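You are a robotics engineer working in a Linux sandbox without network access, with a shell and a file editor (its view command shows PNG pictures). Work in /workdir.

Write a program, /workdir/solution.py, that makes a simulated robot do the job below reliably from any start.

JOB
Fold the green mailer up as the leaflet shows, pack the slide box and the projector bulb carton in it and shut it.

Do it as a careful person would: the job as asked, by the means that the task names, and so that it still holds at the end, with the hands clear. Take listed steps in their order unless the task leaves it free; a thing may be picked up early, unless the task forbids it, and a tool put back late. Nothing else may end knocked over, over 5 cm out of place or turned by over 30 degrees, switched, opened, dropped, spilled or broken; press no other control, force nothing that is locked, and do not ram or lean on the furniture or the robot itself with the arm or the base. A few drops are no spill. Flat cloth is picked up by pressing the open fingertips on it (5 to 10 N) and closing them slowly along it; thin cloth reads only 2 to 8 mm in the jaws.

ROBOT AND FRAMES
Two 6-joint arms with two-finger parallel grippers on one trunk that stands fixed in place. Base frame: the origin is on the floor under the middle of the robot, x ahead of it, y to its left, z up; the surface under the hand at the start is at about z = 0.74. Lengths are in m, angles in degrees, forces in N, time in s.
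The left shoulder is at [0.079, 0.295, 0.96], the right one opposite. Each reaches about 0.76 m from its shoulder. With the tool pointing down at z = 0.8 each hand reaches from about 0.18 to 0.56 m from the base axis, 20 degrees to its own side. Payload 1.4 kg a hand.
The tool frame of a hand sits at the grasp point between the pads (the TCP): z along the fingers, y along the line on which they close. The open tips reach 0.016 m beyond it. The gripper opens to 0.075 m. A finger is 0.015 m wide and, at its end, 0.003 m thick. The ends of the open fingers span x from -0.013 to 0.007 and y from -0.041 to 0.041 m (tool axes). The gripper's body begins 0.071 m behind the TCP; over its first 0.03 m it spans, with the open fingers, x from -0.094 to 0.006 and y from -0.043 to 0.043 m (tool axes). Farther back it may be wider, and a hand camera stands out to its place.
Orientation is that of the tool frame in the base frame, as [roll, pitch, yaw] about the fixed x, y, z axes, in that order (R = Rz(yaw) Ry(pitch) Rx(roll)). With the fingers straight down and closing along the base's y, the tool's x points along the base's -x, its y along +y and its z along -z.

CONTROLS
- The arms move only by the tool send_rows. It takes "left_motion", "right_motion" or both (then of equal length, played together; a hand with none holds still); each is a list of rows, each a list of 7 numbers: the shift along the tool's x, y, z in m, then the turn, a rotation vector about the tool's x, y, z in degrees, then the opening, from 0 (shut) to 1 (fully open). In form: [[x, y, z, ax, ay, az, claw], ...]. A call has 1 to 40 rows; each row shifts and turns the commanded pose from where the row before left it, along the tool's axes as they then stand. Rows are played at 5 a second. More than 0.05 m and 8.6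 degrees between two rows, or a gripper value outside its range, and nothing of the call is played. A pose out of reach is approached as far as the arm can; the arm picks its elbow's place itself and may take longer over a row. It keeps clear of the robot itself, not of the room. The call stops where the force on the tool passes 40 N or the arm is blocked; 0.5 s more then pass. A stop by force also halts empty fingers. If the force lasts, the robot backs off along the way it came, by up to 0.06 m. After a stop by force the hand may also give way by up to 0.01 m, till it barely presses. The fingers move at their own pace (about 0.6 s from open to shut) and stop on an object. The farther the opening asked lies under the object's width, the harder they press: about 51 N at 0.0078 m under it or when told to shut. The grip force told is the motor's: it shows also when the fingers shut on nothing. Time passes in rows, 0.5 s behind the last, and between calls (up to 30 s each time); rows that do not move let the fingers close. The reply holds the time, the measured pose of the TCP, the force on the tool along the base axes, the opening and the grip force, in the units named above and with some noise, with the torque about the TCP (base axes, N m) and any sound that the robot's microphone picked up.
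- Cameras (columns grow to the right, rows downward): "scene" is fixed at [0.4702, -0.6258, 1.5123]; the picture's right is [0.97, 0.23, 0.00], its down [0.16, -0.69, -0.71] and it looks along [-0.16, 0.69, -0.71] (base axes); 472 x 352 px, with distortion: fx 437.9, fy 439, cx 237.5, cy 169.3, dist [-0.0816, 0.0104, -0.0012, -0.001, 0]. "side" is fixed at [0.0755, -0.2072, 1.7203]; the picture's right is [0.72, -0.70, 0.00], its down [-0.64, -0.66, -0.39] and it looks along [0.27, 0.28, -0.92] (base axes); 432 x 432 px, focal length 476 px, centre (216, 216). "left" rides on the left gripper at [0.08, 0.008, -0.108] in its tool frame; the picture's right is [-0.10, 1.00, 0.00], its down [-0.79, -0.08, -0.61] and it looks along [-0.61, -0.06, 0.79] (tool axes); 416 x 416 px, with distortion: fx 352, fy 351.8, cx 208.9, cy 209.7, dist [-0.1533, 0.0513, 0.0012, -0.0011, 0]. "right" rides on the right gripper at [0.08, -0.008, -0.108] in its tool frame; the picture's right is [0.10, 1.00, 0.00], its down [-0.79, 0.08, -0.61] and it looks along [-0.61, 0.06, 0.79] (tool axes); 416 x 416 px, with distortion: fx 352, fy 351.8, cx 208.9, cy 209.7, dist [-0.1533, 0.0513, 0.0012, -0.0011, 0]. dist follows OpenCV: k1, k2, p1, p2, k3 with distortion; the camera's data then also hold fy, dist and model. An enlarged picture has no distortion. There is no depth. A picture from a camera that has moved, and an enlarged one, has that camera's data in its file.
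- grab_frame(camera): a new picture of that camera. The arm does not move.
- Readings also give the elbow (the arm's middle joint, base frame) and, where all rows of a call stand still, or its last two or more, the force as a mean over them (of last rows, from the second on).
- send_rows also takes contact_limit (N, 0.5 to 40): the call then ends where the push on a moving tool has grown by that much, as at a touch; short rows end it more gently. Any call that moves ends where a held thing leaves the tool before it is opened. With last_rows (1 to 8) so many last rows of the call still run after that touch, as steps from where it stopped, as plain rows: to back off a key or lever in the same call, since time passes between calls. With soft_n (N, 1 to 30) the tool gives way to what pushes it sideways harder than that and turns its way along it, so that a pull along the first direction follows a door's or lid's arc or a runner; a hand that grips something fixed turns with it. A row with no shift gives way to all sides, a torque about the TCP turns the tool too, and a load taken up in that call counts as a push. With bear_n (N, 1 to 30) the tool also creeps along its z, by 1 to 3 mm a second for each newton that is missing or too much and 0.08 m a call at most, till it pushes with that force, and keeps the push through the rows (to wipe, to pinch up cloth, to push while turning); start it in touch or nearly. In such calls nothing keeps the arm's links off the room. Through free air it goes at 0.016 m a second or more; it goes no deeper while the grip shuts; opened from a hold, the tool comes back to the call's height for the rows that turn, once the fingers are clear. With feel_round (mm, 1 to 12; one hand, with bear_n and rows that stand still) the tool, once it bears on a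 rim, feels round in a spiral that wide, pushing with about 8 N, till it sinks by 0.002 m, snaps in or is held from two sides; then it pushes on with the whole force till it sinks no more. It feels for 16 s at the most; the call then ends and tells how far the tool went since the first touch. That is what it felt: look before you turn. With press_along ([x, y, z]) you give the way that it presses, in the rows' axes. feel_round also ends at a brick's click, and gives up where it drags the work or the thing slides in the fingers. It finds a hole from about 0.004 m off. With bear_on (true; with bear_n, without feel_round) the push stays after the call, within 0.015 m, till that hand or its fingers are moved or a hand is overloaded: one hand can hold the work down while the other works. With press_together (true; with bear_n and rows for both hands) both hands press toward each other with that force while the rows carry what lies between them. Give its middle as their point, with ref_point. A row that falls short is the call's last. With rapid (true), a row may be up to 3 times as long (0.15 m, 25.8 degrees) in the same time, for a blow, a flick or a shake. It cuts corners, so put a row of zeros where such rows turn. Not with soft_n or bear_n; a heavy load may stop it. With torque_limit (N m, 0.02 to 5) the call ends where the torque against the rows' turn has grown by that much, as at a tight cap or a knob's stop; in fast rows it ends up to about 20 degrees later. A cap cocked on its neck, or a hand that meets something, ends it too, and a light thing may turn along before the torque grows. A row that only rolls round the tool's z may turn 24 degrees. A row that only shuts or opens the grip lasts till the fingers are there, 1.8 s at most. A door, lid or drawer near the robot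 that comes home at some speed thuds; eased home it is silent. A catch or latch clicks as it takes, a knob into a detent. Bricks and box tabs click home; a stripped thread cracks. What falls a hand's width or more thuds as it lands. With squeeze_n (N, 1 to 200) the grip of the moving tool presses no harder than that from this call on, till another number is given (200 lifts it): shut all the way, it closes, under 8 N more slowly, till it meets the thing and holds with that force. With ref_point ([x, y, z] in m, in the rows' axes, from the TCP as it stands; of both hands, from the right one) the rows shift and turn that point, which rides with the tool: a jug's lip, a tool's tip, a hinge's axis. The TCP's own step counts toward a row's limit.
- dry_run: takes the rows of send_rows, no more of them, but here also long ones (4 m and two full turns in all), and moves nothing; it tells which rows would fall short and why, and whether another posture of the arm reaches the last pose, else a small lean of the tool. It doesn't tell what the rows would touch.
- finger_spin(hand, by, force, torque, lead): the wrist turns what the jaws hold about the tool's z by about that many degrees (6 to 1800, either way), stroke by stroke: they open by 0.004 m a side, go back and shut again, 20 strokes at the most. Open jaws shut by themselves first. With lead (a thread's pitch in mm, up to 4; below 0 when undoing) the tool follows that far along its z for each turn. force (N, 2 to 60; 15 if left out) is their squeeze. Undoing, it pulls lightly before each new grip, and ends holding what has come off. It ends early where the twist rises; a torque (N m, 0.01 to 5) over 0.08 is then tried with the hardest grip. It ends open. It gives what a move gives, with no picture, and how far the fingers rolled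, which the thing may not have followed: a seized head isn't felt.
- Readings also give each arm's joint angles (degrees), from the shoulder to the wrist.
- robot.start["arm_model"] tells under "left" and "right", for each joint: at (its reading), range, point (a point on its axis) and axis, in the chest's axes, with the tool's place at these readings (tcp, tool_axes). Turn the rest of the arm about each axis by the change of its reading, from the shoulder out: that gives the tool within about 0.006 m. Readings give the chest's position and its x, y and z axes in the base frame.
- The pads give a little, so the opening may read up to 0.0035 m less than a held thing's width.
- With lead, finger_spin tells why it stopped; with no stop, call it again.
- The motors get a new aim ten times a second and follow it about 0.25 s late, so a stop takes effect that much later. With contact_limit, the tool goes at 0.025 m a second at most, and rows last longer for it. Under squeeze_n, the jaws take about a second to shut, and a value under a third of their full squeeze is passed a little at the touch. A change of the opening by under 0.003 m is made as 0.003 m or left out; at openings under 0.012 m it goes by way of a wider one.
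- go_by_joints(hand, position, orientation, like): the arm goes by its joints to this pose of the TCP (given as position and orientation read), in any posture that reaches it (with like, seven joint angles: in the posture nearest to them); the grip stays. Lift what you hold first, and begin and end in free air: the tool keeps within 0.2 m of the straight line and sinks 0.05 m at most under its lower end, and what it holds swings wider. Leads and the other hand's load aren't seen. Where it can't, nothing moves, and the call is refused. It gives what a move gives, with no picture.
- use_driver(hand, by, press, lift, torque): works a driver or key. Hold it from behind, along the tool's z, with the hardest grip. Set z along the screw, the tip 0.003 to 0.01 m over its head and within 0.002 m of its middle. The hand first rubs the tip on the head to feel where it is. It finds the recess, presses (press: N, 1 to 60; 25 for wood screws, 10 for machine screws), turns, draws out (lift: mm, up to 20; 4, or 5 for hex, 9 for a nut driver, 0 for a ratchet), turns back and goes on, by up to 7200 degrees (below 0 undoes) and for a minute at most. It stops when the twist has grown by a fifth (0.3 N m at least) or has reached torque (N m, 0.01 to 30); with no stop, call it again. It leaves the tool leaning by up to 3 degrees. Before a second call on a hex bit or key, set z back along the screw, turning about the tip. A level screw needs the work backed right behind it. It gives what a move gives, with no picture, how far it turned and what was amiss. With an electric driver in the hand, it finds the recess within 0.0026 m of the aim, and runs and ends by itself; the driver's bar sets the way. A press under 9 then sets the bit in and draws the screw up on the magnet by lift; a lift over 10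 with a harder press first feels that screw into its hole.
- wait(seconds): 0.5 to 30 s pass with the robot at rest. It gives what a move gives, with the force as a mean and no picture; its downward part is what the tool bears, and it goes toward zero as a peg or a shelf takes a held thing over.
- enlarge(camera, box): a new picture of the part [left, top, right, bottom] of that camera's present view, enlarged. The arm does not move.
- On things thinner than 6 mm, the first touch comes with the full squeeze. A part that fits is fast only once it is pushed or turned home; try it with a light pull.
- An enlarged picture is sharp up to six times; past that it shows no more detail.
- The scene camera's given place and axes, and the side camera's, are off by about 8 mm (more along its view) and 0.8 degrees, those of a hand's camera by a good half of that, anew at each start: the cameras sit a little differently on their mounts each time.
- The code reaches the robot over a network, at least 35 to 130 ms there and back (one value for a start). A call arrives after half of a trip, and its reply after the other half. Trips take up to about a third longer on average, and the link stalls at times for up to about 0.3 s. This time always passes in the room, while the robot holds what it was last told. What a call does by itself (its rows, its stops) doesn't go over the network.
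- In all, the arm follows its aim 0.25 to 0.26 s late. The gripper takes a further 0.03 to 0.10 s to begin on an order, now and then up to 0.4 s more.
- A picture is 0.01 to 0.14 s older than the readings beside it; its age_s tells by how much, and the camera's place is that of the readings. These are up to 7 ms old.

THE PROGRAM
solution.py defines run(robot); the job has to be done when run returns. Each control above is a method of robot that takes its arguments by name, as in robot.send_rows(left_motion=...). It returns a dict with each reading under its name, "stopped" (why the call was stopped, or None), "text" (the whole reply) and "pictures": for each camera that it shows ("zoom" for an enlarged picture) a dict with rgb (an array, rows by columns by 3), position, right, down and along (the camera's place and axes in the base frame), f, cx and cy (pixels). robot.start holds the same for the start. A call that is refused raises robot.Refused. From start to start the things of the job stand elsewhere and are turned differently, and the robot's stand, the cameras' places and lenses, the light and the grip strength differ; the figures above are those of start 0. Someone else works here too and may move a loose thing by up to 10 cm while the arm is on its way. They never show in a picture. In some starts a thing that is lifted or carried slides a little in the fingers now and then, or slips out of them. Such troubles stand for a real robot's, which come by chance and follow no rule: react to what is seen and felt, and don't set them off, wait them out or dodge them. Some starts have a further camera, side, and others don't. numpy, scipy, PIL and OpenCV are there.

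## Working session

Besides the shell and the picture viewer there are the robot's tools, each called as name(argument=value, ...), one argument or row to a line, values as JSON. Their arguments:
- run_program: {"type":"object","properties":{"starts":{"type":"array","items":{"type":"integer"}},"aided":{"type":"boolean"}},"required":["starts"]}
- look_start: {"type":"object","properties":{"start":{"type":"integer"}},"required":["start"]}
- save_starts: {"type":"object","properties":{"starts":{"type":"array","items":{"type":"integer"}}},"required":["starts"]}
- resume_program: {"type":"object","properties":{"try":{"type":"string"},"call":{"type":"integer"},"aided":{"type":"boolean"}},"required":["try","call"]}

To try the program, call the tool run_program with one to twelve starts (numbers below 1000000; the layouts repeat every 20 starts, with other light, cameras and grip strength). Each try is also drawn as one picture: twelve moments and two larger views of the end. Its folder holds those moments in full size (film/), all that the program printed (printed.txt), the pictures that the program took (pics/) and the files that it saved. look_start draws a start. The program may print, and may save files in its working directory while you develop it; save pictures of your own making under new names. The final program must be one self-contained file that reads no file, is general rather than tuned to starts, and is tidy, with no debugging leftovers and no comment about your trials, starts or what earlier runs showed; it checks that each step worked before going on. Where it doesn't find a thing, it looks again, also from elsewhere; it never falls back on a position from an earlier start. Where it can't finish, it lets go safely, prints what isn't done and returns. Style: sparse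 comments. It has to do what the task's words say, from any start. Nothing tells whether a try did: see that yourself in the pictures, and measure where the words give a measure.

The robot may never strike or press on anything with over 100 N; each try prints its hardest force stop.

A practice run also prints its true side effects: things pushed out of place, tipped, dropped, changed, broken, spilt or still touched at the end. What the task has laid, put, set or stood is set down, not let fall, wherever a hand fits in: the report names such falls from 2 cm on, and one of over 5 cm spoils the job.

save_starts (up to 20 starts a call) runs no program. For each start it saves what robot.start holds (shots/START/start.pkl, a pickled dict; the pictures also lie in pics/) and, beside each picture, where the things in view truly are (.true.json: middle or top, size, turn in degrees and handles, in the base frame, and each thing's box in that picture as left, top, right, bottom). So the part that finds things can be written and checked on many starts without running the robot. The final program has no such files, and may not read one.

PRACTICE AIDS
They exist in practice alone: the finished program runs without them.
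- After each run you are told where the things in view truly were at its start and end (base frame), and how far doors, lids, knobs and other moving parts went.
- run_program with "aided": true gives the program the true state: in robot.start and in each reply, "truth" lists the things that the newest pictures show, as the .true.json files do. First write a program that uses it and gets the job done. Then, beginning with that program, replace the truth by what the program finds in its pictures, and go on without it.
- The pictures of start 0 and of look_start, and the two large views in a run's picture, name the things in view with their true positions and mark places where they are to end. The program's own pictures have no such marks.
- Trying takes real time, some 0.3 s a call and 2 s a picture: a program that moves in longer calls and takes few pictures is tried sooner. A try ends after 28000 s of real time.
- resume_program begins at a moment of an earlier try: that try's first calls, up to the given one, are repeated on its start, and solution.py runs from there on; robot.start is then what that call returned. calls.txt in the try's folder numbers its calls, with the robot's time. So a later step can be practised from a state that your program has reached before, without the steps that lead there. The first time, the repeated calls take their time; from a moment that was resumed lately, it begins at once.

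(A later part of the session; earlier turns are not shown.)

```bash
cd /workdir && cat src/job.py
```

```text
def pad(gap):
    """The inner corner of the outer finger's tip, as a point of a left hand."""
    return np.array([0, gap / 2, 0.016])


def behind(end, degrees, r, v, off):
    """The point off mm outside the back wall (end 1) or the front wall (end -1), r from its crease."""
    c, s = np.cos(np.radians(degrees)), np.sin(np.radians(degrees))
    return np.array([end * (51.7 + r * c + off * s), v, r * s - off * c])


def fold_force(end, degrees, r, rest=0.0, down=0.0):
    """What it takes to hold a wall there, plus a share of that toward the crease."""
    a = np.radians(degrees)
    force = 4.7 * np.clip(degrees - rest, 0, 0.45 * degrees + 3) / r
    return force * np.array([-end * (np.sin(a) + down * np.cos(a)), 0, np.cos(a) - down * np.sin(a)])


def lid_pose(degrees):
    return panel_poses(np.eye(4), {"back": 89.5, "lid": degrees})["lid"]


def side_creases(side):
    return [f"{side} {part}" for part in ("outer", "top", "inner")]


def slack(goal):
    goal.push = np.zeros(3)
    return goal


TRAY, BOX = station(0.39), station(0.365)
REST = placed((280, 420, 960), lean(0, 0, X))
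TOUR = ((15, 90, -120, -40, -20, 240), (0, -20, 110, -60, -20, 260), (15, 40, 110, 60, 80, 330), (45, -20, -10, 20, 60, 320),
        (45, -40, -100, -40, 80, 240), (65, -10, -80, -60, 40, 320), (65, -10, -90, -20, 40, 310), (55, 0, -40, 40, -20, 330),
        (50, 10, -50, 40, 20, 310), (10, 90, 50, 60, 80, 280), (0, -10, -70, 0, 60, 240), (35, -40, -100, -40, -60, 220))
# The hand's tilt, bearing and roll while a flap of the lid is at 0, 30, 90, 120, 150 and 170 degrees.
TUCK_POSTURES = ((50, 50, 45, 42, 40, 40), (-8, -4, 14, 35, 58, 70), (0, 0, 20, 60, 120, 150))
WING_POSTURES = ((58, 58, 58, 58, 62, 64), (-12, -7, 14, 24, 42, 54), (-5, -15, 0, 0, 0, 0))
# By the lid's angle: the tuck's bend, the fingertip's place on it, its push inward and down, and the hand's tilt.
FORK = np.array([(0, 102, 30, 0, 5, 8), (8, 105, 30, 0, 5, 5), (15, 108, 30, 0, 5.5, 0), (30, 112, 32, 0, 6.5, 0), (38, 113, 34, 0, 7, -2),
                 (45, 114, 35, 0.3, 7.5, -4), (52, 114, 35, 0.7, 8, -7), (59, 114, 35, 1, 8, -12), (67, 114, 35, 1.2, 8, -19)]).T


class Job:
    def __init__(self, robot):
        self.robot, self.arms = robot, Arms(robot)
        self.eyes = Eyes(robot, self.arms)
        self.frame = self.home = np.eye(4)
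        self.angle = dict.fromkeys(CREASES, 0.0)
        self.item, self.loose = {}, []

    def goal(self, side, T, gap=None, push=(0, 0, 0), tip=TIP):
        """A goal given for the left hand in the mailer's frame; the right hand takes its mirror image."""
        flip = np.array([1, 1 if side == "left" else -1, 1])
        return Goal(self.frame @ sided(side, T), gap, self.frame[:3, :3] @ (flip * push), flip * tip)

    def point(self, side, p, R, gap=None, push=(0, 0, 0), tip=TIP):
        return self.goal(side, placed(p, R, tip), gap, push, tip)

    def where(self, side, tip=TIP):
        """Where a point of the hand is, in mm and as a left hand would have it."""
        return 1000 * at(sided(side, inv(self.frame) @ self.arms[side].true()), tip)

    def move(self, side, *goals, **options):
        self.arms.go({side: list(goals)}, **options)

    def press(self, side, force=18):
        """Bears down where the hand is, as hard as its soft wrist allows."""
        a = self.arms[side]
        give = np.degrees(np.abs(a.torques(a.aim_q, np.r_[Z, np.cross(a.aim[:3, :3] @ TIP, Z)])[1] / STIFF)).max()
        self.move(side, Goal(push=-Z * min(force, 10 / give)))

    def hold(self, side, u, v, R, gap=0.06, force=18):
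        self.unload(side)
        self.move(side, self.point(side, (u, v, 45), R, gap), self.point(side, (u, v, 14), R), step=0.025)
        self.move(side, self.point(side, (u, v, 2), R), step=0.004)
        self.press(side, force)

    def against(self, side, goals, **options):
        """Moves one hand while the other, which holds the mailer, takes up its push."""
        holder, braces = self.arms[other(side)], []
        for g in goals:
            level = g.push * [1, 1, 0]
            braces.append(Goal(push=holder.push[2] * Z - 0.7 * level, twist=-0.7 * np.cross(at(g.T, g.tip) - at(holder.aim, TIP), level)[2]))
        self.arms.go({side: goals, holder.side: braces}, **options)

    def rise(self, side, height=0.05):
        a = self.arms[side]
        self.move(side, Goal(a.aim, push=np.zeros(3)), Goal(pose(Z * height) @ a.aim))

    def holds(self, side):
        return self.arms[side].push.any()

    def unload(self, side, height=0.035):
        if self.holds(side):
            self.rise(side, height)

    def withdraw(self):
        """Sets down what the hands carry, lets go of what they hold or push, and takes them back the way they came."""
        for s, a in self.arms.arm.items():
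            if a.taken is not None:
                with suppress(Trouble):
                    self.travel(s, pose(0.012 * Z) @ a.taken, height=0.84)
                    self.put(s, a.taken)
            here = np.argmin([np.linalg.norm(misfit(T, a.true()) * np.repeat((1, 0.002), 3)) for T in a.trail])
            with suppress(Trouble):
                self.move(s, *[Goal(T, push=0 * Z) for T in a.trail[here::-1]])
            with suppress(Trouble):
                self.move(s, Goal(gap=a.opening + 0.008, push=0 * Z), rest=3, squeeze_n=200)
                self.move(s, Goal(a.aim @ pose(-0.06 * Z)), step=0.015)
            with suppress(Trouble):
                self.retire(s)

    @contextmanager
    def attempt(self, doubt={}):
        """If the step inside goes wrong, the hands are drawn back and the mailer is looked at anew."""
        try:
            yield
        except Trouble as trouble:
            print(f"Drawing back, as {trouble}.")
            self.withdraw()
            self.locate(doubt)

    def insist(self, step, least, tries=4):
        """Repeats a step till the creases in least are seen to stay folded that far."""
        for attempt in range(tries + 1):
            short = [c for c in least if self.angle[c] < least[c]]
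            if not short:
                return
            if attempt == tries:
                raise Trouble(f"the crease '{short[0]}' does not stay folded")
            with self.attempt(dict.fromkeys(least, (0, 120))):
                step(attempt)

    def slide(self, target):
        """One stroke of two fingertips that slide the mailer toward the target. They creep ahead of it on the way."""
        flanks = mm((0, 135, 0), (0, -135, 0))
        share = min(1, 0.125 / np.linalg.norm(at(target, flanks) - at(self.frame, flanks), axis=1).max())
        goal, beyond = (blend(self.frame, target, share * gain) for gain in (1, 1.33))
        strokes = {}
        for s, sign in zip(SIDES, (1, -1)):
            for spot in mm((-15, 135, 1), (20, 125, 1), (35, 110, 1), (70, 102, 1)) * (1, sign, 1):
                spot = spot - (at(inv(goal) @ beyond, spot) - spot) / 2
                strokes[s] = at(self.frame, spot), at(beyond, spot)
                if min(p[0] for p in strokes[s]) > 0.235:
                    break

        def both(end, up=0.0, down=0.0, pull=0.0):
            return {s: Goal(pose(p[end] + up * Z) @ sided(s, placed((0, 0, 0), lean(15, 0, X))), 0, pull * unit(p[1] - p[0]) - down * Z) for s, p in strokes.items()}

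        for s, g in both(0, 0.02).items():
            self.travel(s, g.T, 0, 0.8)
        self.arms.go(both(0, 0.002), step=0.005)
        self.arms.go(both(0, 0, 7))
        with suppress(Trouble):
            self.arms.go({s: [g, both(1, 0, 7, 3)[s]] for s, g in both(0, 0, 7, 3).items()}, step=0.012, rest=1)
            for _ in range(3):
                lag = {s: (strokes[s][1] - at(self.arms[s].true(), TIP)) * [1, 1, 0] for s in SIDES}
                log('lag ' + ' '.join(f3(lag[s][:2]) + f3(self.arms[s].force, 1) for s in SIDES))
                if max(map(np.linalg.norm, lag.values())) < 0.005:
                    break
                self.arms.go({s: Goal(pose(np.clip(0.8 * lag[s], -0.012, 0.012)) @ self.arms[s].aim) for s in SIDES}, step=0.006, rest=1)
        self.arms.go({s: Goal(pose((at(a.true(), TIP) - at(a.aim, TIP)) * [1, 1, 0]) @ a.aim, push=-4 * Z) for s, a in self.arms.arm.items()})
        self.arms.go({s: [Goal(push=0 * Z), Goal(pose(0.035 * Z) @ a.aim)] for s, a in self.arms.arm.items()})
        self.frame = goal
        self.see()

    def lies(self, target, leeway=1.0):
        return np.abs(misfit(target, self.frame)[[0, 1, 5]] / (0.008, 0.01, 2.5)).max() < leeway

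    def drag(self, target, leeway=1.0):
        """Slides the mailer to the target, unless it is there within the leeway."""
        for attempt in range(8):
            if self.lies(target, max(1, attempt / 3) if attempt else leeway):
                return
            with self.attempt():
                self.slide(target)
        raise Trouble("the mailer does not slide into place")

    def pry(self, side, u, v, inward, degrees, margin=4):
        """Lifts a flat flap. One fingertip stands beyond its crease, the other pad grips its edge, and the hand rocks over."""
        way = -1 if inward @ X > 0.5 else 1
        axis, upright = np.cross(Z, inward), axes(-Z, -way * inward)
        R, toe = rot(axis, -3) @ upright, pad(way * FULL)
        start = np.array([u, v, -1.5]) - margin * inward
        foot = start + 75 * inward + 3 * Z
        self.move(side, self.point(side, start + 40 * Z, R, FULL, tip=toe), self.point(side, start + 10 * Z, R, tip=toe))

        def rocked(a):
            return self.point(side, foot, rot(axis, a) @ upright, 0.045, -21 * Z, pad(-way * (FULL - margin / 1000)))

        with suppress(Trouble):
            planted = self.point(side, start + 55 * inward + 2.5 * Z, R, push=-24 * Z, tip=pad(-way * 0.035))
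            self.move(side, self.point(side, start, R, tip=toe), planted, step=0.004)
            self.move(side, Goal(gap=0.045), rocked(1), turn=0.5, squeeze_n=8)
            log('pry1', side)
            self.move(side, rocked(4), rocked(degrees), turn=7, rest=8, squeeze_n=14)
            log('pry2', side)
        a = self.arms[side]
        self.move(side, Goal(gap=a.opening + 0.005, push=0 * Z), Goal(pose(0.03 * Z) @ a.aim), squeeze_n=200)

    def reaches(self, side, *poses):
        return all(self.arms[side].solve(pose(Z * lift) @ T)[1] > 4 for T in poses for lift in (0, 0.05))

    def grasp(self, side, places, steep=False):
        return next((G for G in grasps(steep) if self.reaches(side, *(T @ G for T in places))), None)

    def travel(self, side, T, gap=None, height=0.86):
        """Goes up, across and down to T."""
        self.unload(side)
        a = self.arms[side]
        self.move(side, *[Goal(P, gap) for P in (*a.raised(a.aim, height), *a.raised(T, height), T)])

    def spot_item(self, name, near):
        """Takes a close look whether the item is about there, and notes its pose if so."""
        views = self.eyes.look(at(near, ring(name, 0)), 0.5, 26)
        score, T = match_label(views, name, near)
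        log_item(views, name, near, T, score)
        if score > 0.55:
            self.item[name] = T
        return score > 0.55

    def make_way(self, side):
        self.move(side, self.point(side, (-30, 230, 130), lean(15, 10)))

    def viewpoints(self, sides):
        """Yields once as the hands are, and then from each of a few other places."""
        yield
        for y in (300, 80):
            for side in sides:
                self.retire(other(side))
                self.travel(side, sided(side, placed((300, y, 930), lean(0, 12))), 0)
                self.arms.wait(0.5)
                yield

    def find(self, name):
        """Looks for an item where it was, and then all over the table."""
        if name in self.item and self.spot_item(name, self.item[name]):
            return
        order = 1 if name == "slide box" else -1
        for _ in self.viewpoints(SIDES[::order]):
            for half in TABLE_HALVES[::order]:
                if any(self.spot_item(name, T) for T in candidates(self.eyes.look(half, 0.15), name)[:3]):
                    return
        raise Trouble(f"the {name} is not found")

    def pick(self, name, plan):
        """Takes an item up. The plan gives the hand, the grasp and the place to go to for the pose that the item has."""
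        width = SIZE[name][1]
        for _ in range(6):
            side, G, place = plan(self.item[name])
            was = self.item[name]
            self.travel(side, pose(0.045 * Z) @ was @ G, min(FULL, width + 0.024))
            over = self.arms[side].aim
            self.find(name)
            moved = misfit(was, self.item[name])
            if np.linalg.norm(moved[:2]) > 0.012 or abs(moved[5]) > 10 or not np.allclose(self.arms[side].aim, over):
                continue
            T = self.item[name] @ G
            self.move(side, Goal(pose(0.03 * Z) @ T), Goal(T), step=0.01)
            self.move(side, Goal(gap=0), rest=7, squeeze_n=20)
            log('picked', side)
            if abs(self.arms[side].opening - width) < 0.005:
                self.arms[side].taken = T
                return side, G, place
            self.move(side, Goal(gap=FULL), Goal(pose(0.08 * Z) @ T), rest=1, squeeze_n=200)
            self.find(name)
        raise Trouble(f"the {name} cannot be picked up")

    def put(self, side, T):
        a = self.arms[side]
        self.move(side, Goal(T, push=-2 * Z), step=0.004, rest=2)
        log('put', side)
        a.taken = None
        self.move(side, Goal(gap=a.opening + 0.006, push=0 * Z), rest=3, squeeze_n=200)

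    def parking(self, name, T, needed, wanted):
        """A hand, a grasp and a place for the item at T: off the ground that is needed, and if it can be off that wanted later."""
        side = "left" if T[1, 3] > 0 else "right"
        others = [footprint(n, P, 0.02) for n, P in self.item.items() if n != name]
        for ground in (Ground(needed + wanted + others), Ground(needed + others)):
            for place in spots(side):
                if ground.around(footprint(name, place)) > 0.014:
                    for spot in (place, place @ pose(R=rot(Z, 180))):
                        G = self.grasp(side, [T, spot])
                        if G is not None:
                            return side, G, spot
        raise Trouble(f"there is no place for the {name}")

    def clear(self, name, needed, wanted=()):
        """Takes an item off the ground that is needed; if no more ground is wanted, to where it is easy to take."""
        for _ in range(4):
            T = self.item[name]
            handy = wanted or self.grasp("left" if T[1, 3] > 0 else "right", [T], steep=True) is not None
            if handy and Ground(needed).around(footprint(name, T)) > 0.008:
                return True
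            with self.attempt():
                side, G, spot = self.pick(name, lambda T: self.parking(name, T, needed, list(wanted)))
                self.travel(side, pose(0.012 * Z) @ spot @ G, height=0.775)
< truncated lines 303-601 >
... rest=2, squeeze_n=200)
            self.rise(sweeper, 0.075)
        self.move(sweeper, self.point(sweeper, (-20, 10, 120), lean(20, 23), 0), self.point(sweeper, (-3, -27, 105), lean(20, 23)))
        self.move(sweeper, self.point(sweeper, (-3, -25, 68), lean(20, 23), 0, (0, 0, -2)), step=0.01)
        R = lean(42, 24)
        self.move(side, self.point(side, (-30, 55, 100), R, 0), self.point(side, (-10, 108, 85), R), self.point(side, (-10, 96, 45), R), step=0.02)
        self.see({side + " top": (40, 110)})
        for v, z, out, push, back in ((-26, 40, 25, (0, -2), 0), (-45, 18, 30, (-1, -1), 1), (-64, 11, 38, (-3, -1), 3)):
            self.arms.go({sweeper: self.point(sweeper, (-10, v, z), lean(out, 23), 0, (0, *push)), side: self.point(side, (-10, 88, 40), R, 0, (0, -back, 0))}, step=0.012)
            log('in', sweeper)

    def clamp(self, side):
        """The two hands squeeze the walls onto the ears. The one inside then draws its wall down and plants itself on the base."""
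        sweeper, R = other(side), lean(42, 24)
        for z, push, back in ((11, (-6, 0), 6), (11, (-10, 0), 10), (11, (-12, 0), 12), (5, (-8, -6), 8), (5, (-4, -10), 2)):
            self.arms.go({sweeper: self.point(sweeper, (-10, -72, z), lean(40, 24), 0, (0, *push)), side: self.point(side, (-10, 88, 22), R, 0, (0, -back, 0))}, step=0.012, rest=2)
            log('in', sweeper)
        self.move(side, Goal(push=0 * Z), self.point(side, (-10, 115, 70), R))
        self.angle.update({side + " top": 81, side + " inner": 95})
        self.see()

    def presser(self, side, z, push=(0, 0), v=78):
        return self.point(side, (-12, v, z), lean(17, 24), 0.004, (0, *push))

    def seat(self, side):
        """Presses on the top strip while the other hand keeps the tab over its slot."""
        sweeper = other(side)
        self.move(side, self.presser(side, 110, v=130), self.presser(side, 85))
        self.move(side, self.presser(side, 71), self.presser(side, 69, (0, -6)), step=0.005, rest=2)
        for f, b, z, d in ((6, 4, 5, 4), (10, 5, 10, 0), (14, 5, 12, 0), (18, 5, 12, 0), (18, 1, 12, 0)):
            if not self.arms.clicks:
                self.arms.go({sweeper: self.point(sweeper, (-8, -73, z), lean(42, 24), 0, (0, -b, -d)), side: self.presser(side, 69, (-0.5 * b, -f))}, rest=4)
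                log(f'seat {f} {self.arms.clicks}', side)

    def latch(self, side):
        """Works the inner wall home till its tab is heard to click. The hand on top holds the box down while the other leaves it."""
        sweeper = other(side)

        def inside(p, out, down=0):
            return self.point(sweeper, p, lean(out, 24), 0, (0, 0, -down))

        for attempt in range(3):
            if attempt:
                self.arms.go({sweeper: inside((-10, -72, 5), 40, 10), side: self.presser(side, 69, (0, -6))})
                self.move(side, self.presser(side, 70), self.presser(side, 90), self.presser(side, 110, v=130))
                self.see()
                self.move(side, self.point(side, (-10, 110, 70), lean(42, 24), 0), self.point(side, (-10, 90, 22), lean(42, 24)), step=0.015)
            self.clamp(side)
            if not self.arms.clicks and self.angle["back"] < 87:
                self.prop_back(side)
            self.seat(side)
            if self.arms.clicks:
                break
        self.arms.go({sweeper: inside((-10, -68, 9), 41), side: self.presser(side, 68, (0, -15))}, rest=2)
        log('pressed', side)
        self.move(sweeper, inside((-11, -55, 25), 40), inside((-12, -10, 80), 35), step=0.012)
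        log('out', sweeper)
        self.move(sweeper, inside((-10, 50, 110), 25), inside((-20, 150, 120), 25))
        self.rise(side, 0.05)
        self.move(side, self.point(side, (-20, 150, 120), lean(25, 20)))
        self.angle.update({f"{side} front ear": 90, f"{side} back ear": 90, **dict(zip(side_creases(side), (90, 86, 93)))})
        self.see({side + " outer": (40, 92)})

    def side_wall(self, side):
        """Rolls a side wall. It is done when its tab has clicked and it stands with the hands off."""
        outer, top, inner = side_creases(side)
        for attempt in range(4):
            with self.attempt({outer: (0, 92)}):
                if self.angle[outer] < 80:
                    if attempt:
                        self.see({outer: (0, 80), top: (0, 80), inner: (0, 80)})
                    self.arms.clicks = 0
                    self.bring(other(side), 1.5)
                    if self.angle["back"] < 78:
                        self.prop_back(side)
                    self.raise_flap(side)
                self.sweep_in(side)
                self.latch(side)
            if self.angle[outer] >= 80 and self.arms.clicks:
                return
        if self.angle[outer] < 80:
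            raise Trouble(f"the {side} wall does not stay rolled")
        print(f"The {side} wall stands, but its tab was not heard to click.")

    def left_wall(self):
        self.side_wall("left")

    def right_wall(self):
        self.side_wall("right")
        self.angle.update(front=89.5, back=90)
        self.loose = []

    def in_box(self, name, floor):
        """Whether the item is seen lying in the box, if need be from above."""
        place = self.frame @ pose(mm(4, 0, 0) + floor * Z, rot(Z, 90))
        found = self.spot_item(name, place)
        for side in SIDES:
            if not found:
                beside, above = (self.point(side, (-40, v, 135), lean(0, 0, X), FULL) for v in (215, 90))
                self.move(side, beside, above, rest=2)
                found = self.spot_item(name, place)
                self.move(side, beside)
        return found

    def lay_in(self, name, floor):
        """Sets an item down in the box, with the hand tipped back a little to stay off the lid."""
        def spot(yaw, u=7, v=0, z=0):
            return self.frame @ pose(mm(u, v, z + 3) + floor * Z, rot(Y, -5) @ rot(Z, yaw))

        def plan(T):
            side = "left" if T[1, 3] > self.frame[1, 3] else "right"
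            self.make_way(other(side))
            for G in grasps(True) + grasps():
                for yaw in (90, -90):
                    if self.reaches(side, T @ G, spot(yaw) @ G):
                        return side, G, yaw
            raise Trouble(f"the {name} is out of reach")

        def through(*places, step):
            self.move(side, *[Goal(spot(yaw, *p) @ G) for p in places], step=step)

        side, G, yaw = self.pick(name, plan)
        sign, over, low = (1 if side == "left" else -1), 80 - 1000 * floor, 22 - 1000 * floor
        self.travel(side, pose(spot(yaw, -45, sign * 245, low)[:3, 3], self.item[name][:3, :3]) @ G, height=0.772)
        through((-45, sign * 235, low), step=0.025)
        self.see()
        through((-35, sign * 190, low + 5), (-30, sign * 160, over), (-30, sign * 30, over), (-12, 0, over), (-10, 0, over - 25), step=0.025)
        through((5, 0, 10), step=0.012)
        self.put(side, spot(yaw) @ G)
        through((5, 0, 15), step=0.005)
        through((-10, 0, over - 20), (-25, 0, over + 10), (-30, sign * 200, over + 20), step=0.02)
        self.see()

    def stow(self, name, floor):
        for attempt in range(5):
            with self.attempt():
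                self.shift(SIDES[attempt % 2], 3.5)
                if attempt and self.in_box(name, floor):
                    return
                if attempt:
                    self.find(name)
                if Ground([rectangle(self.frame, mm(-55, -85), mm(55, 85))]).around(footprint(name, self.item[name])) == 0:
                    break
                self.lay_in(name, floor)
        raise Trouble(f"the {name} does not lie in the box")

    def pack(self):
        self.stow("slide box", HALF)
        self.stow("bulb carton", HALF + SIZE["slide box"][2])

    def bring(self, side, leeway=1.0):
        """Takes the box by its front wall, slides it to its place and keeps hold of it."""
        a = self.arms[side]
        if not self.holds(side):
            self.make_way(other(side))
            self.pinch_front(side)
        for attempt in range(4):
            if self.lies(BOX, leeway + attempt / 2):
                return
            self.move(side, Goal(push=unit(BOX[:3, 3] - self.frame[:3, 3]) - Z), Goal(BOX @ inv(self.frame) @ a.true()), step=0.012, turn=3, rest=2)
            self.press(side, 8)
            self.frame = BOX
            self.see()
        raise Trouble("the box does not slide into place")

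    def let_go(self, side, back=0.07, tilt=12):
        if self.holds(side):
            a = self.arms[side]
            self.move(side, Goal(gap=0.02, push=0 * Z), rest=2, squeeze_n=200)
            T = about(at(a.aim, TIP), self.frame[:3, 1], -tilt) @ a.aim
            self.move(side, Goal(T), Goal(T @ pose(-back * Z)))

    def shift(self, side, leeway=1.0):
        """Sees to it that the box is in its place, and that this hand is off it."""
        if not self.lies(BOX, leeway):
            self.bring(side)
        self.let_go(side)

    def pinch_lid(self, side):
        R = aimed(55, 0, -90)
        self.move(side, self.point(side, (-10, 190, 170), aimed(40, 10, -45), 0.03), *[self.point(side, (53, 48, 125) - d * R[:, 2], R) for d in (100, 0)])
        self.move(side, Goal(gap=0), rest=6, squeeze_n=50)
        self.press(side, 5)
        self.see()

    def overfold(self, side, name, spot, table, asked, force, give=0.0):
        """Bends a flap of the lid far over with a fingertip at that spot of the blank, so that it springs back to about square.
        The lid may give by so many degrees meanwhile."""
        def finger(a, shift=(0, 0, 0), give=0.0):
            T = panel_poses(np.eye(4), {"back": 89.5, "lid": np.interp(a, (0, 25, 70, 110), (0, give, give, 0)), name: a})[name]
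            R = aimed(*(np.interp(a, (0, 30, 90, 120, 150, 170), k) for k in table))
            return self.point(side, 1000 * at(T, mm(*spot, -5)) + shift, R, 0, np.interp(a, (-10, 10), (0, force)) * T[:3, 2])

        self.move(side, finger(-15, (-50, 150, 30)), finger(-15, (0, 100, 20)), finger(-15))
        for part in np.array_split(np.linspace(-10, asked, asked // 9), 4):
            self.against(side, [finger(a, give=give) for a in part])
            log(f'over {part[-1]:.0f}', side)
        self.arms.wait(2)
        self.against(side, [slack(finger(a)) for a in np.linspace(asked, 0.4 * asked, 11)[1:]] + [slack(finger(0.37 * asked, (-10, 110, 30)))])
        self.see({name.replace("left", side): (0, 130)})

    def tuck(self, attempt):
        if not self.holds("right"):
            self.shift("right", 1.5)
            self.pinch_lid("right")
        self.overfold("left", "tuck", (216.5 + 46, 5), TUCK_POSTURES, 102 + 4 * attempt, 4.4, 7)

    def left_wing(self, attempt):
        if not self.holds("right"):
            self.pinch_lid("right")
        self.overfold("left", "left wing", (116.7 + 40, 72 + 40), WING_POSTURES, 175, 2.8)

    def right_wing(self, attempt):
        self.bring("left")
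        self.overfold("right", "left wing", (116.7 + 40, 72 + 40), WING_POSTURES, 175, 2.8, 14 if self.angle["right wing"] < 20 else 5)

    def lid_flaps(self):
        self.insist(self.tuck, {"tuck": 45})
        self.insist(self.left_wing, {"left wing": 88})
        self.let_go("right", 0.1, 0)
        self.insist(self.right_wing, {"right wing": 88}, 5)
        with self.attempt():
            self.shift("left")

    def lay_lid(self):
        """One fingertip lies on the tuck and bends it in, the other on the lid. They lay it over till the tuck is behind the front wall.
        Returns the spot where the one on the lid has got to."""
        def fork(lid, short=0.0, off=0.0, up=0.0):
            bend, b, inward, down, tilt = (np.interp(lid, FORK[0], k) for k in FORK[1:])
            P = panel_poses(np.eye(4), {"back": 89.5, "lid": lid, "tuck": bend - short})
            q = 1000 * at(P["tuck"], mm(216.5 + b + short / 10, 8, -1.5))
            R, normal = rot(Y, tilt) @ lean(np.interp(lid, (15, 60), (28, 12)), 0, X), P["lid"][:3, 2]
            gap = (off + 1.5 + (q - 1000 * at(P["lid"], mm(216.5, 0, 0))) @ normal) / -(R[:, 1] @ normal) / 1000
            return self.point("left", q + up * Z, R, gap, max(0, 1 - short / 40) * np.array([inward, 0, -down]), pad(-gap))

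        first, R = min(self.angle["lid"], 50), lean(28, 0, X)
        self.move("left", self.point("left", (-80, 70, 170), R), self.point("left", (-60, 40, 222), R), fork(first, 42, 8, 38), fork(first, 42, 8, 10))
        self.move("left", fork(first, 22, 8), fork(first, 2, 6), fork(first), step=0.005)
        self.angle["tuck"] = 102
        self.see({"lid": (first, first + 20)})
        for part in ((8, 15), (22, 30), (38, 45), (52,), (59,), (67,)):
            self.move("left", *[fork(max(first, a)) for a in part], step=0.006, rest=1)
            log(f'lid {part[-1]}', "left")
        self.angle["tuck"] = 106
        self.see({"lid": (40, 92)})
        return at(inv(lid_pose(self.angle["lid"])), self.where("left", pad(self.arms["left"].opening)) / 1000)[:2]

    def shut(self, attempt):
        """Lays the lid over and presses it home with one fingertip."""
        def thumb(a, force, gap=FULL, up=0):
            return self.point("left", 1000 * at(lid_pose(a), (*spot, -HALF)) + up * Z, lean(12, 0, X), gap, -force * Z, pad(gap))

        self.watch("right")
        if self.angle["lid"] < 64:
            spot = self.lay_lid()
            self.move("left", thumb(self.angle["lid"], 6, self.arms["left"].opening), thumb(self.angle["lid"] + 2, 6), step=0.006, turn=4, rest=2)
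        else:
            spot = mm(171, 8)
            self.travel("left", thumb(self.angle["lid"], 0, up=15).T, FULL, 0.88)
        self.angle["tuck"] = 90
        self.see({"lid": (40, 92)})
        self.move("left", thumb(84, 6), thumb(91, 10), step=0.006, rest=2)
        log('lid', "left")
        self.move("left", thumb(90, 0), step=0.001)
        self.rise("left", 0.06)
        self.watch("left")
        self.arms.wait(3)
        self.see({"lid": (20, 92)})

    def close(self):
        self.insist(self.shut, {"lid": 86}, 3)
        self.retire(*SIDES)


STEPS = (("find the blank", Job.survey), ("make room", Job.square), ("lift the back wall", Job.raise_back), ("fold the back wall", Job.back_wall),
         ("fold the front wall", Job.front_wall), ("turn the ears in", Job.ears), ("roll the left wall", Job.left_wall),
         ("roll the right wall", Job.right_wall), ("pack the slide box and the bulb carton", Job.pack),
         ("fold the tuck and the wings", Job.lid_flaps), ("shut the lid", Job.close))


def run(robot):
    job = Job(robot)
    for k, (what, step) in enumerate(STEPS):
        try:
            step(job)
        except Exception as trouble:
            print(f"Stopped, as {trouble}. Not done: {'; '.join(left for left, _ in STEPS[k:])}.")
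            with suppress(Exception):
                job.withdraw()
            return
        print(f"Done: {what}.")
```

```bash
cd /workdir && sed -n 300,603p src/job.py
```

```text
            with self.attempt():
                side, G, spot = self.pick(name, lambda T: self.parking(name, T, needed, list(wanted)))
                self.travel(side, pose(0.012 * Z) @ spot @ G, height=0.775)
                self.put(side, spot @ G)
                self.move(side, Goal(pose(0.07 * Z) @ spot @ G))
                self.item[name] = spot
            self.find(name)
        return False

    def retire(self, *sides):
        """Takes the hands out of the way, to where their cameras overlook the table."""
        self.arms.go({s: [Goal(T) for T in (*self.arms[s].raised(self.arms[s].aim, 0.9), sided(s, REST))] for s in sides}, step=0.045, turn=8, rest=2)

    def tour(self, side):
        """Pictures of the blank from the hand's camera, in many postures."""
        centre = np.clip(at(self.frame, mm(60, 0, 0)), (0.35, -0.09, 0), (0.41, 0.09, 1))
        mount, views = self.eyes.mount["left"], []
        for *posture, x, y, distance in TOUR:
            R = aimed(*posture)
            T = pose(centre) @ sided(side, pose(mm(x, y, 0) - R @ at(mount, mm(0, 0, distance)), R))
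            try:
                self.move(side, Goal(T), step=0.045, turn=8, rest=2)
                views.append(self.eyes.grab(side))
            except Trouble:
                pass
        self.move(side, Goal(pose([0.3, 0, 0.95]) @ sided(side, pose(0.25 * Y, lean(0)))), step=0.045, turn=8)
        self.retire(side)
        return views

    def survey(self):
        """Finds the blank, and uses it to learn where the arms and the cameras truly are."""
        self.retire(*SIDES)
        for _ in range(4):
            views = [self.eyes.grab(name) for name in self.eyes.lens]
            self.frame = scan([(v, v.green, faces(self.angle, 0.022)) for v in views], pose([0.33, 0, TABLE + HALF]), 0.25, 70, 14)[0]
            points = at(self.frame, 1.2 * RIM)
            views = [self.eyes.zoom(name, points) for name in self.eyes.fixed] + self.tour("left") + self.tour("right")
            views += [self.eyes.zoom(name, points) for name in self.eyes.fixed]
            views = [v for v in views if self.eyes.align(v, self.frame, 0.07)]
            if min(sum(v.name == s for v in views) for s in SIDES) < 7:
                continue
            self.frame, misfits = self.eyes.calibrate(views, self.frame)
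            log_survey(views, misfits)
            for s in SIDES:
                self.arms[s].resync()
            if np.sort(misfits)[-2] < 2.5:
                return
        raise Trouble("the mailer is not found")

    def see(self, doubt={}):
        """Looks where the mailer is and how it is folded. The creases in doubt may be anywhere in their ranges."""
        extremes = [faces({**self.angle, **{c: span[k] for c, span in doubt.items()}}, 0.02) for k in (0, 1)]
        views = self.eyes.look(at(self.frame, np.vstack(extremes)))
        if views:
            frame, angle, share = track(views, self.frame, self.angle, doubt, self.loose)
            log_see(views, frame, angle, doubt, share)
            if share < 0.35:
                raise Trouble("the mailer is not where it should be")
            self.frame, self.angle = pose([*frame[:2, 3], TABLE + HALF], rot(Z, swing(X, frame[:3, 0], Z))), angle

    def locate(self, doubt={}):
        """Looks for the mailer where it was, and then all round."""
        with suppress(Trouble):
            return self.see(doubt)
        for _ in self.viewpoints(SIDES):
            views = [self.eyes.grab(name) for name in self.eyes.lens]
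            self.frame = scan([(v, v.green, faces(self.angle, 0.016)) for v in views], self.frame, 0.16, 45, 14)[0]
            with suppress(Trouble):
                return self.see(doubt)
        raise Trouble("the mailer is not found")

    def watch(self, *sides):
        """Takes the hands to where their cameras see the mailer from the side."""
        self.arms.go({s: self.point(s, (-10, 215, 120), lean(30, 0, X), FULL) for s in sides}, rest=2)

    def square(self):
        """Clears the table and slides the blank in front of the robot, little farther out than it has reached so far."""
        for name in SIZE:
            self.find(name)
        self.home = station(np.clip(at(self.frame, RIM)[:, 0].max() + 0.008 - LENGTH, 0.27, 0.305))
        cleared = {name: self.clear(name, sweep(self.frame, self.home), ELBOW_ROOM) for name in SIZE}
        self.locate()
        self.drag(self.home)
        for name in SIZE:
            if not cleared[name]:
                self.find(name)
            if not self.clear(name, ELBOW_ROOM):
                raise Trouble(f"the {name} stays in the way")

    def lift_back(self):
        """A finger slips under the ear and lifts the back wall, as far as the holding hand leaves it room."""
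        gap, room = 0.06, self.frame[0, 3] > 0.29
        tip, most, stiff = pad(gap), 107 if room else 70, 2 * (self.angle["back"] < 12)

        def finger(a, v=66):
            R = aimed(np.interp(a, (70, 120), (81, 71)), np.interp(a, (70, 100), (5, -2)), np.clip(a - 42, 0, 70))
            return self.point("left", behind(1, a, 55, v, 2), R, gap, fold_force(1, a, 55, 15) + np.interp(a, (35, 70), (stiff, 0)) * Z, tip)

        def wedge(p, tilt=69, push=(0, 0, 0)):
            return self.point("left", p, aimed(tilt, 5), gap, push, tip)

        self.move("left", self.point("left", (70, 165, 70), aimed(30, 25), gap, tip=tip), wedge((95, 150, 25)))
        self.hold("right", *((-24, 45) if room else (268 - 1000 * self.frame[0, 3], 22)), lean(42, 0, X), 0.05)
        self.move("left", wedge((95, 142, 1)), wedge((95, 140, 1), push=(0, 0, -1.5)), wedge((95, 100, 1), push=(0, -1.5, -1.5)), step=0.005)
        self.against("left", [wedge((95, 88, 1), push=(0, -2.5, -1.5)), wedge((95, 66, 1), push=(0, -4, -1))], step=0.004, rest=3)
        log('wedged', 'left')
        self.against("left", [wedge((96, 66, 10), 72, (0, -2, 2)), finger(27)], turn=3)
        log('under', 'left')
        self.against("left", [finger(a) for a in np.linspace(34, most, most // 10)])
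        self.arms.wait(8)
        log('raised', 'left')
        self.against("left", [slack(finger(*k)) for k in ((0.75 * most, 70), (0.6 * most, 74), (0.47 * most, 78), (0.47 * most, 150))])
        self.rise("right", 0.03)
        self.move("left", self.point("left", (60, 200, 120), aimed(45, -20)))
        self.see({"back": (0, 90), "left back ear": (0, 50)})

    def raise_back(self):
        def lifted():
            return at(panel_poses(np.eye(4), self.angle)["left back ear"], mm(95, 127, 0))[2]

        def step(attempt):
            self.drag(station(0.305) if self.angle["back"] > 20 else self.home, 1.8)
            if lifted() < 0.008:
                self.watch("right")
                self.travel("left", self.point("left", (80, 94, 60), lean(0)).T, FULL, 0.8)
                self.pry("left", 80, 127, -Y, 25)
                self.see({"left back ear": (0, 50)})
            if lifted() > 0.006:
                self.lift_back()

        self.loose = ["back"]
        self.insist(step, {"back": 44}, 8)

    def over_back(self, attempt):
        """Pinches an ear, whose crease passes the turn on to the wall, and bends the wall as far over as it goes."""
        self.drag(station(0.32), 4.5)
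        first, asked, ear = self.angle["back"], 146, max(self.angle["left back ear"], np.interp(self.angle["back"], (44, 56), (7, 2)))

        def grip(a, away=0, gap=None, down=0.0, ear=ear):
            T, flatter = (panel_poses(np.eye(4), {"back": a, "left back ear": e})["left back ear"] for e in (ear, min(ear, 8)))
            R = flatter[:3, :3] @ axes(rot(Z, -57) @ -Y, Z)
            return self.point("left", 1000 * at(T, mm(85, 106, 0)) - away * R[:, 2], R, gap, (0, 0, -down))

        def bent(a, down, ear=0.0):
            return grip(a, down=down, ear=np.interp(a, (62, 90, 127, 160), (ear, 0, 0, -30)))

        self.move("right", self.point("right", (-10, 170, 70), lean(42, 0, X), 0.07))
        self.move("left", grip(first, 75, 0.028), grip(first, 35), grip(first), step=0.02)
        self.move("left", Goal(gap=0), rest=6, squeeze_n=50)
        log('pinched', 'left')
        self.frame, self.angle["back"] = station(0.34) @ pose(R=rot(Z, -2)), max(first, 62)
        self.move("left", grip(self.angle["back"], down=0.3), step=0.008, turn=3, rest=2)
        self.see()
        self.hold("right", -10, 155, lean(42, 0, X), 0.07)
        self.move("left", *[bent(a, np.interp(a, (55, 110), (2.5, 6)), ear) for a in np.linspace(self.angle["back"], asked, 15)], rest=2)
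        self.angle["left back ear"] = 0
        for _ in range(3):
            log(f'over {asked:.0f}', 'left')
            self.see({"back": (100, 150)})
            if self.angle["back"] > 141:
                break
            asked += min(7, 145 - self.angle["back"])
            self.move("left", bent(asked, 7), turn=3, rest=2)
        self.arms.wait(12)
        self.move("left", *[bent(a, np.interp(a, (90, 130), (0.5, 5))) for a in np.linspace(asked, 86, 10)])
        self.move("left", Goal(gap=0.028, push=0 * Z), rest=3, squeeze_n=200)
        self.move("left", grip(84, 60, ear=0), self.point("left", (30, 200, 120), aimed(40)))
        self.rise("right", 0.06)
        self.see({"back": (20, 100)})

    def back_wall(self):
        self.insist(self.over_back, {"back": 77}, 3)

    def pry_front(self, attempt):
        self.drag(TRAY, 2 if attempt else 1)
        self.move("right", self.point("right", (-10, 170, 80), lean(40, 0, X)))
        self.pry("left", -116.3 + self.angle["front"] / 8, 66, X, 29)
        self.see({"front": (0, 50)})

    def over_front(self, attempt):
        """A fingertip bends the front wall as far over as it goes. It pushes near the holding hand, so as not to turn the mailer."""
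        def finger(a):
            flank = np.radians(max(a, 76))
            p = behind(-1, a, 64.6, -70, 5) + 12 * np.array([np.cos(flank), 0, -np.sin(flank)])
            force = fold_force(-1, a, 55, 10, np.interp(a, (10, 50, 80), (1.5, 0.7, 0.3)))
            return self.point("left", np.maximum(p, (-200, -100, 6)), lean(35, 21, X), 0, force)

        self.drag(TRAY, 2.5)
        self.hold("right", -10, 150, lean(42, 0, X), 0.07)
        first, asked = self.angle["front"], 156 + 6 * attempt
        self.travel("left", pose(mm(-12, 0, 20)) @ finger(first).T, 0, 0.83)
        self.move("left", Goal(pose(-0.012 * X) @ finger(first).T), step=0.004)
        self.against("left", [finger(a) for a in np.linspace(first, asked, 2 + int((asked - first) / 7))])
        log('fold', 'left')
        self.arms.wait(14)
        self.against("left", [slack(finger(a)) for a in np.linspace(asked, 65, 5)[1:]])
        self.see({"front": (20, 100)})
        self.rise("left", 0.06)

    def front_wall(self):
        self.insist(self.pry_front, {"front": 15}, 7)
        self.loose = ["back", "front"]
        self.insist(self.over_front, {"front": 77}, 3)

    def ear(self, side, wall):
        """Turns an ear in and presses it against its wall, so that it springs back to about square.
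        Only the fingertip touches it, low down, as the wall would give otherwise."""
        (end, off), name = (1, 5) if wall == "back" else (-1, -10), f"left {wall} ear"
        tilts, yaws = ((-5, -5, 0, 19), (45, 55, 75, 75)) if wall == "back" else ((12, 12, 3, -10), (70,) * 4)

        def finger(a, shift=(0, 0, 0)):
            T = panel_poses(np.eye(4), {wall: 78, name: a})[name]
            tilt, yaw = (np.interp(a, (0, 45, 100, 160), k) for k in (tilts, yaws))
            p = np.maximum(1000 * at(T, mm(end * 69, 112, -6)), (-99, 0, 15)) + shift
            force = np.interp(a, (-10, 10, 50, 80, 170), (0, 3, 3, 1.8, 1.8))
            return self.point(side, p, rot(X, -37) @ rot(Y, -tilt) @ rot(Z, yaw) @ lean(0), 0, force * T[:3, 2])

        self.move(side, finger(-25, (0, 75, 80)), finger(-25, (off, 42, 28)))
        self.move(side, finger(-25, (off, 0, 0)), finger(-20), step=0.015)
        self.against(side, [finger(a) for a in np.linspace(-10, 175, 21)])
        log('ear', side)
        self.arms.wait(2)
        self.against(side, [slack(finger(a)) for a in np.linspace(175, 70, 12)[1:]] + [slack(finger(65, (0, 65, 85)))])
        self.see({f"{side} {wall} ear": (0, 130), wall: (50, 90)})

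    def ears(self):
        """The other hand stands in the box, where its fingers also keep the walls from passing upright."""
        def step(attempt):
            holder, R = other(side), lean(15, 0, X)
            if not self.holds(holder):
                self.drag(TRAY, 2)
                self.move(side, self.point(side, (-30, 210, 120), lean(30)))
                self.rise(holder, max(0, 0.84 - self.arms[holder].aim[2, 3]))
                self.move(holder, self.point(holder, (-5, 120, 100), R, 0.05), self.point(holder, (0, 45, 90), R))
                self.hold(holder, 0, 45, R, FULL)
                self.see()
            self.ear(side, wall)

        self.unload("right", 0.09)
        for side in SIDES[::-1]:
            for wall in ("back", "front"):
                self.insist(step, {f"{side} {wall} ear": 80}, 3)
            self.unload(other(side), 0.09)

    def pinch_front(self, side):
        """Takes the front wall between the pads and holds it upright."""
        def grip(a, up=0, gap=None, push=0, back=0):
            R = rot(Y, a - 90 - back) @ lean(24, 0, X)
            return self.point(side, behind(-1, a, 44, 48, 0) - up * R[:, 2], R, gap, (0, 0, -push))

        first = self.angle["front"]
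        back = np.clip(first - 72, 0, 17)
        self.move(side, grip(first, 65, 0.04, back=back), grip(first, back=back), grip(first, back=back / 6))
        self.move(side, Goal(gap=0), rest=6, squeeze_n=30)
        log('pinched', side)
        self.move(side, grip(first, push=4), grip(89, push=8), turn=4)
        self.angle["front"] = 89
        self.see()

    def prop_back(self, side):
        def finger(a, v=69, off=4, f=0):
            return self.point(side, behind(1, a, 48, v, off), aimed(np.interp(a, (57, 70), (78, 75)), 1), 0, (-f, 0, 0))

        clear, first = self.point(side, (10, 165, 90), lean(42, 18), 0), min(78, self.angle["back"] - 2)
        self.move(side, clear, finger(first, 150, 12), finger(first, off=10), step=0.02)
        self.move(side, finger(90, f=2), step=0.004, rest=4)
        self.move(side, finger(76, off=6), step=0.004)
        self.move(side, finger(76, 150, 12), clear, step=0.02)
        self.see({"back": (60, 92)})

    def raise_flap(self, side):
        """The holder tips the mailer, so that a finger gets under the side flap. It stands the flap up and bends it over the ears."""
        holder, (outer, top, inner) = other(side), side_creases(side)
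        level, bear, sign = self.arms[holder].aim, self.arms[holder].push[2] * Z, 1 if side == "left" else -1
        bend = min(60, self.angle[top] + self.angle[inner])

        def arc(centre, a, r, force, out=42, near=24):
            c, s = np.cos(np.radians(a)), np.sin(np.radians(a))
            return self.point(side, (-30, centre[0] + r * c, centre[1] + r * s), lean(out, near), 0, (0, -s * force, c * force))

        def lifting(a, r):
            return arc((83.3, 0), a, r, np.interp(a, (3, 25), (0, 1.1)), np.interp(a, (20, 70), (52, 42)), np.interp(a, (10, 50), (10, 24)))

        self.move(side, self.point(side, (-30, 238, 70), lean(52, 10), 0))
        tipped = about(at(self.frame, mm(0, -sign * 83.3, 0)), self.frame[:3, 0], 6.5 * sign) @ level
        self.arms.go({holder: Goal(tipped, push=-Z), side: lifting(2.5, 150)}, step=0.015, turn=2, rest=2)
        self.move(side, lifting(3, 123), step=0.01)
        self.arms.go({holder: Goal(level, push=bear), side: lifting(5, 121)}, step=0.008, turn=2)
        self.angle.update({c: max(5, self.angle[c]) for c in (outer, top, inner)})
        self.see({outer: (0, self.angle[outer] + 15)})
        self.against(side, [lifting(a + bend / 2, 118 * np.cos(np.radians(bend / 2))) for a in range(15, 90, 10)])
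        self.against(side, [arc((83.3, 65), a, 51, 2) for a in np.linspace(90 + bend, 165, 6)])
        self.angle.update({outer: 90, top: 72, inner: max(12, self.angle[inner])})
        self.see({outer: (0, 100), top: (0, 100)})
        if self.angle[outer] < 75 or self.angle[top] < 45:
            raise Trouble(f"the {side} flap has not come up")

    def sweep_in(self, side):
        """The other hand takes the flap over and sweeps the inner wall down, with the first one behind the outer wall."""
        sweeper = other(side)
        if self.holds(sweeper):
            self.move(sweeper, Goal(gap=0.03, push=0 * Z), rest=2, squeeze_n=200)
            self.rise(sweeper, 0.075)
        self.move(sweeper, self.point(sweeper, (-20, 10, 120), lean(20, 23), 0), self.point(sweeper, (-3, -27, 105), lean(20, 23)))
```

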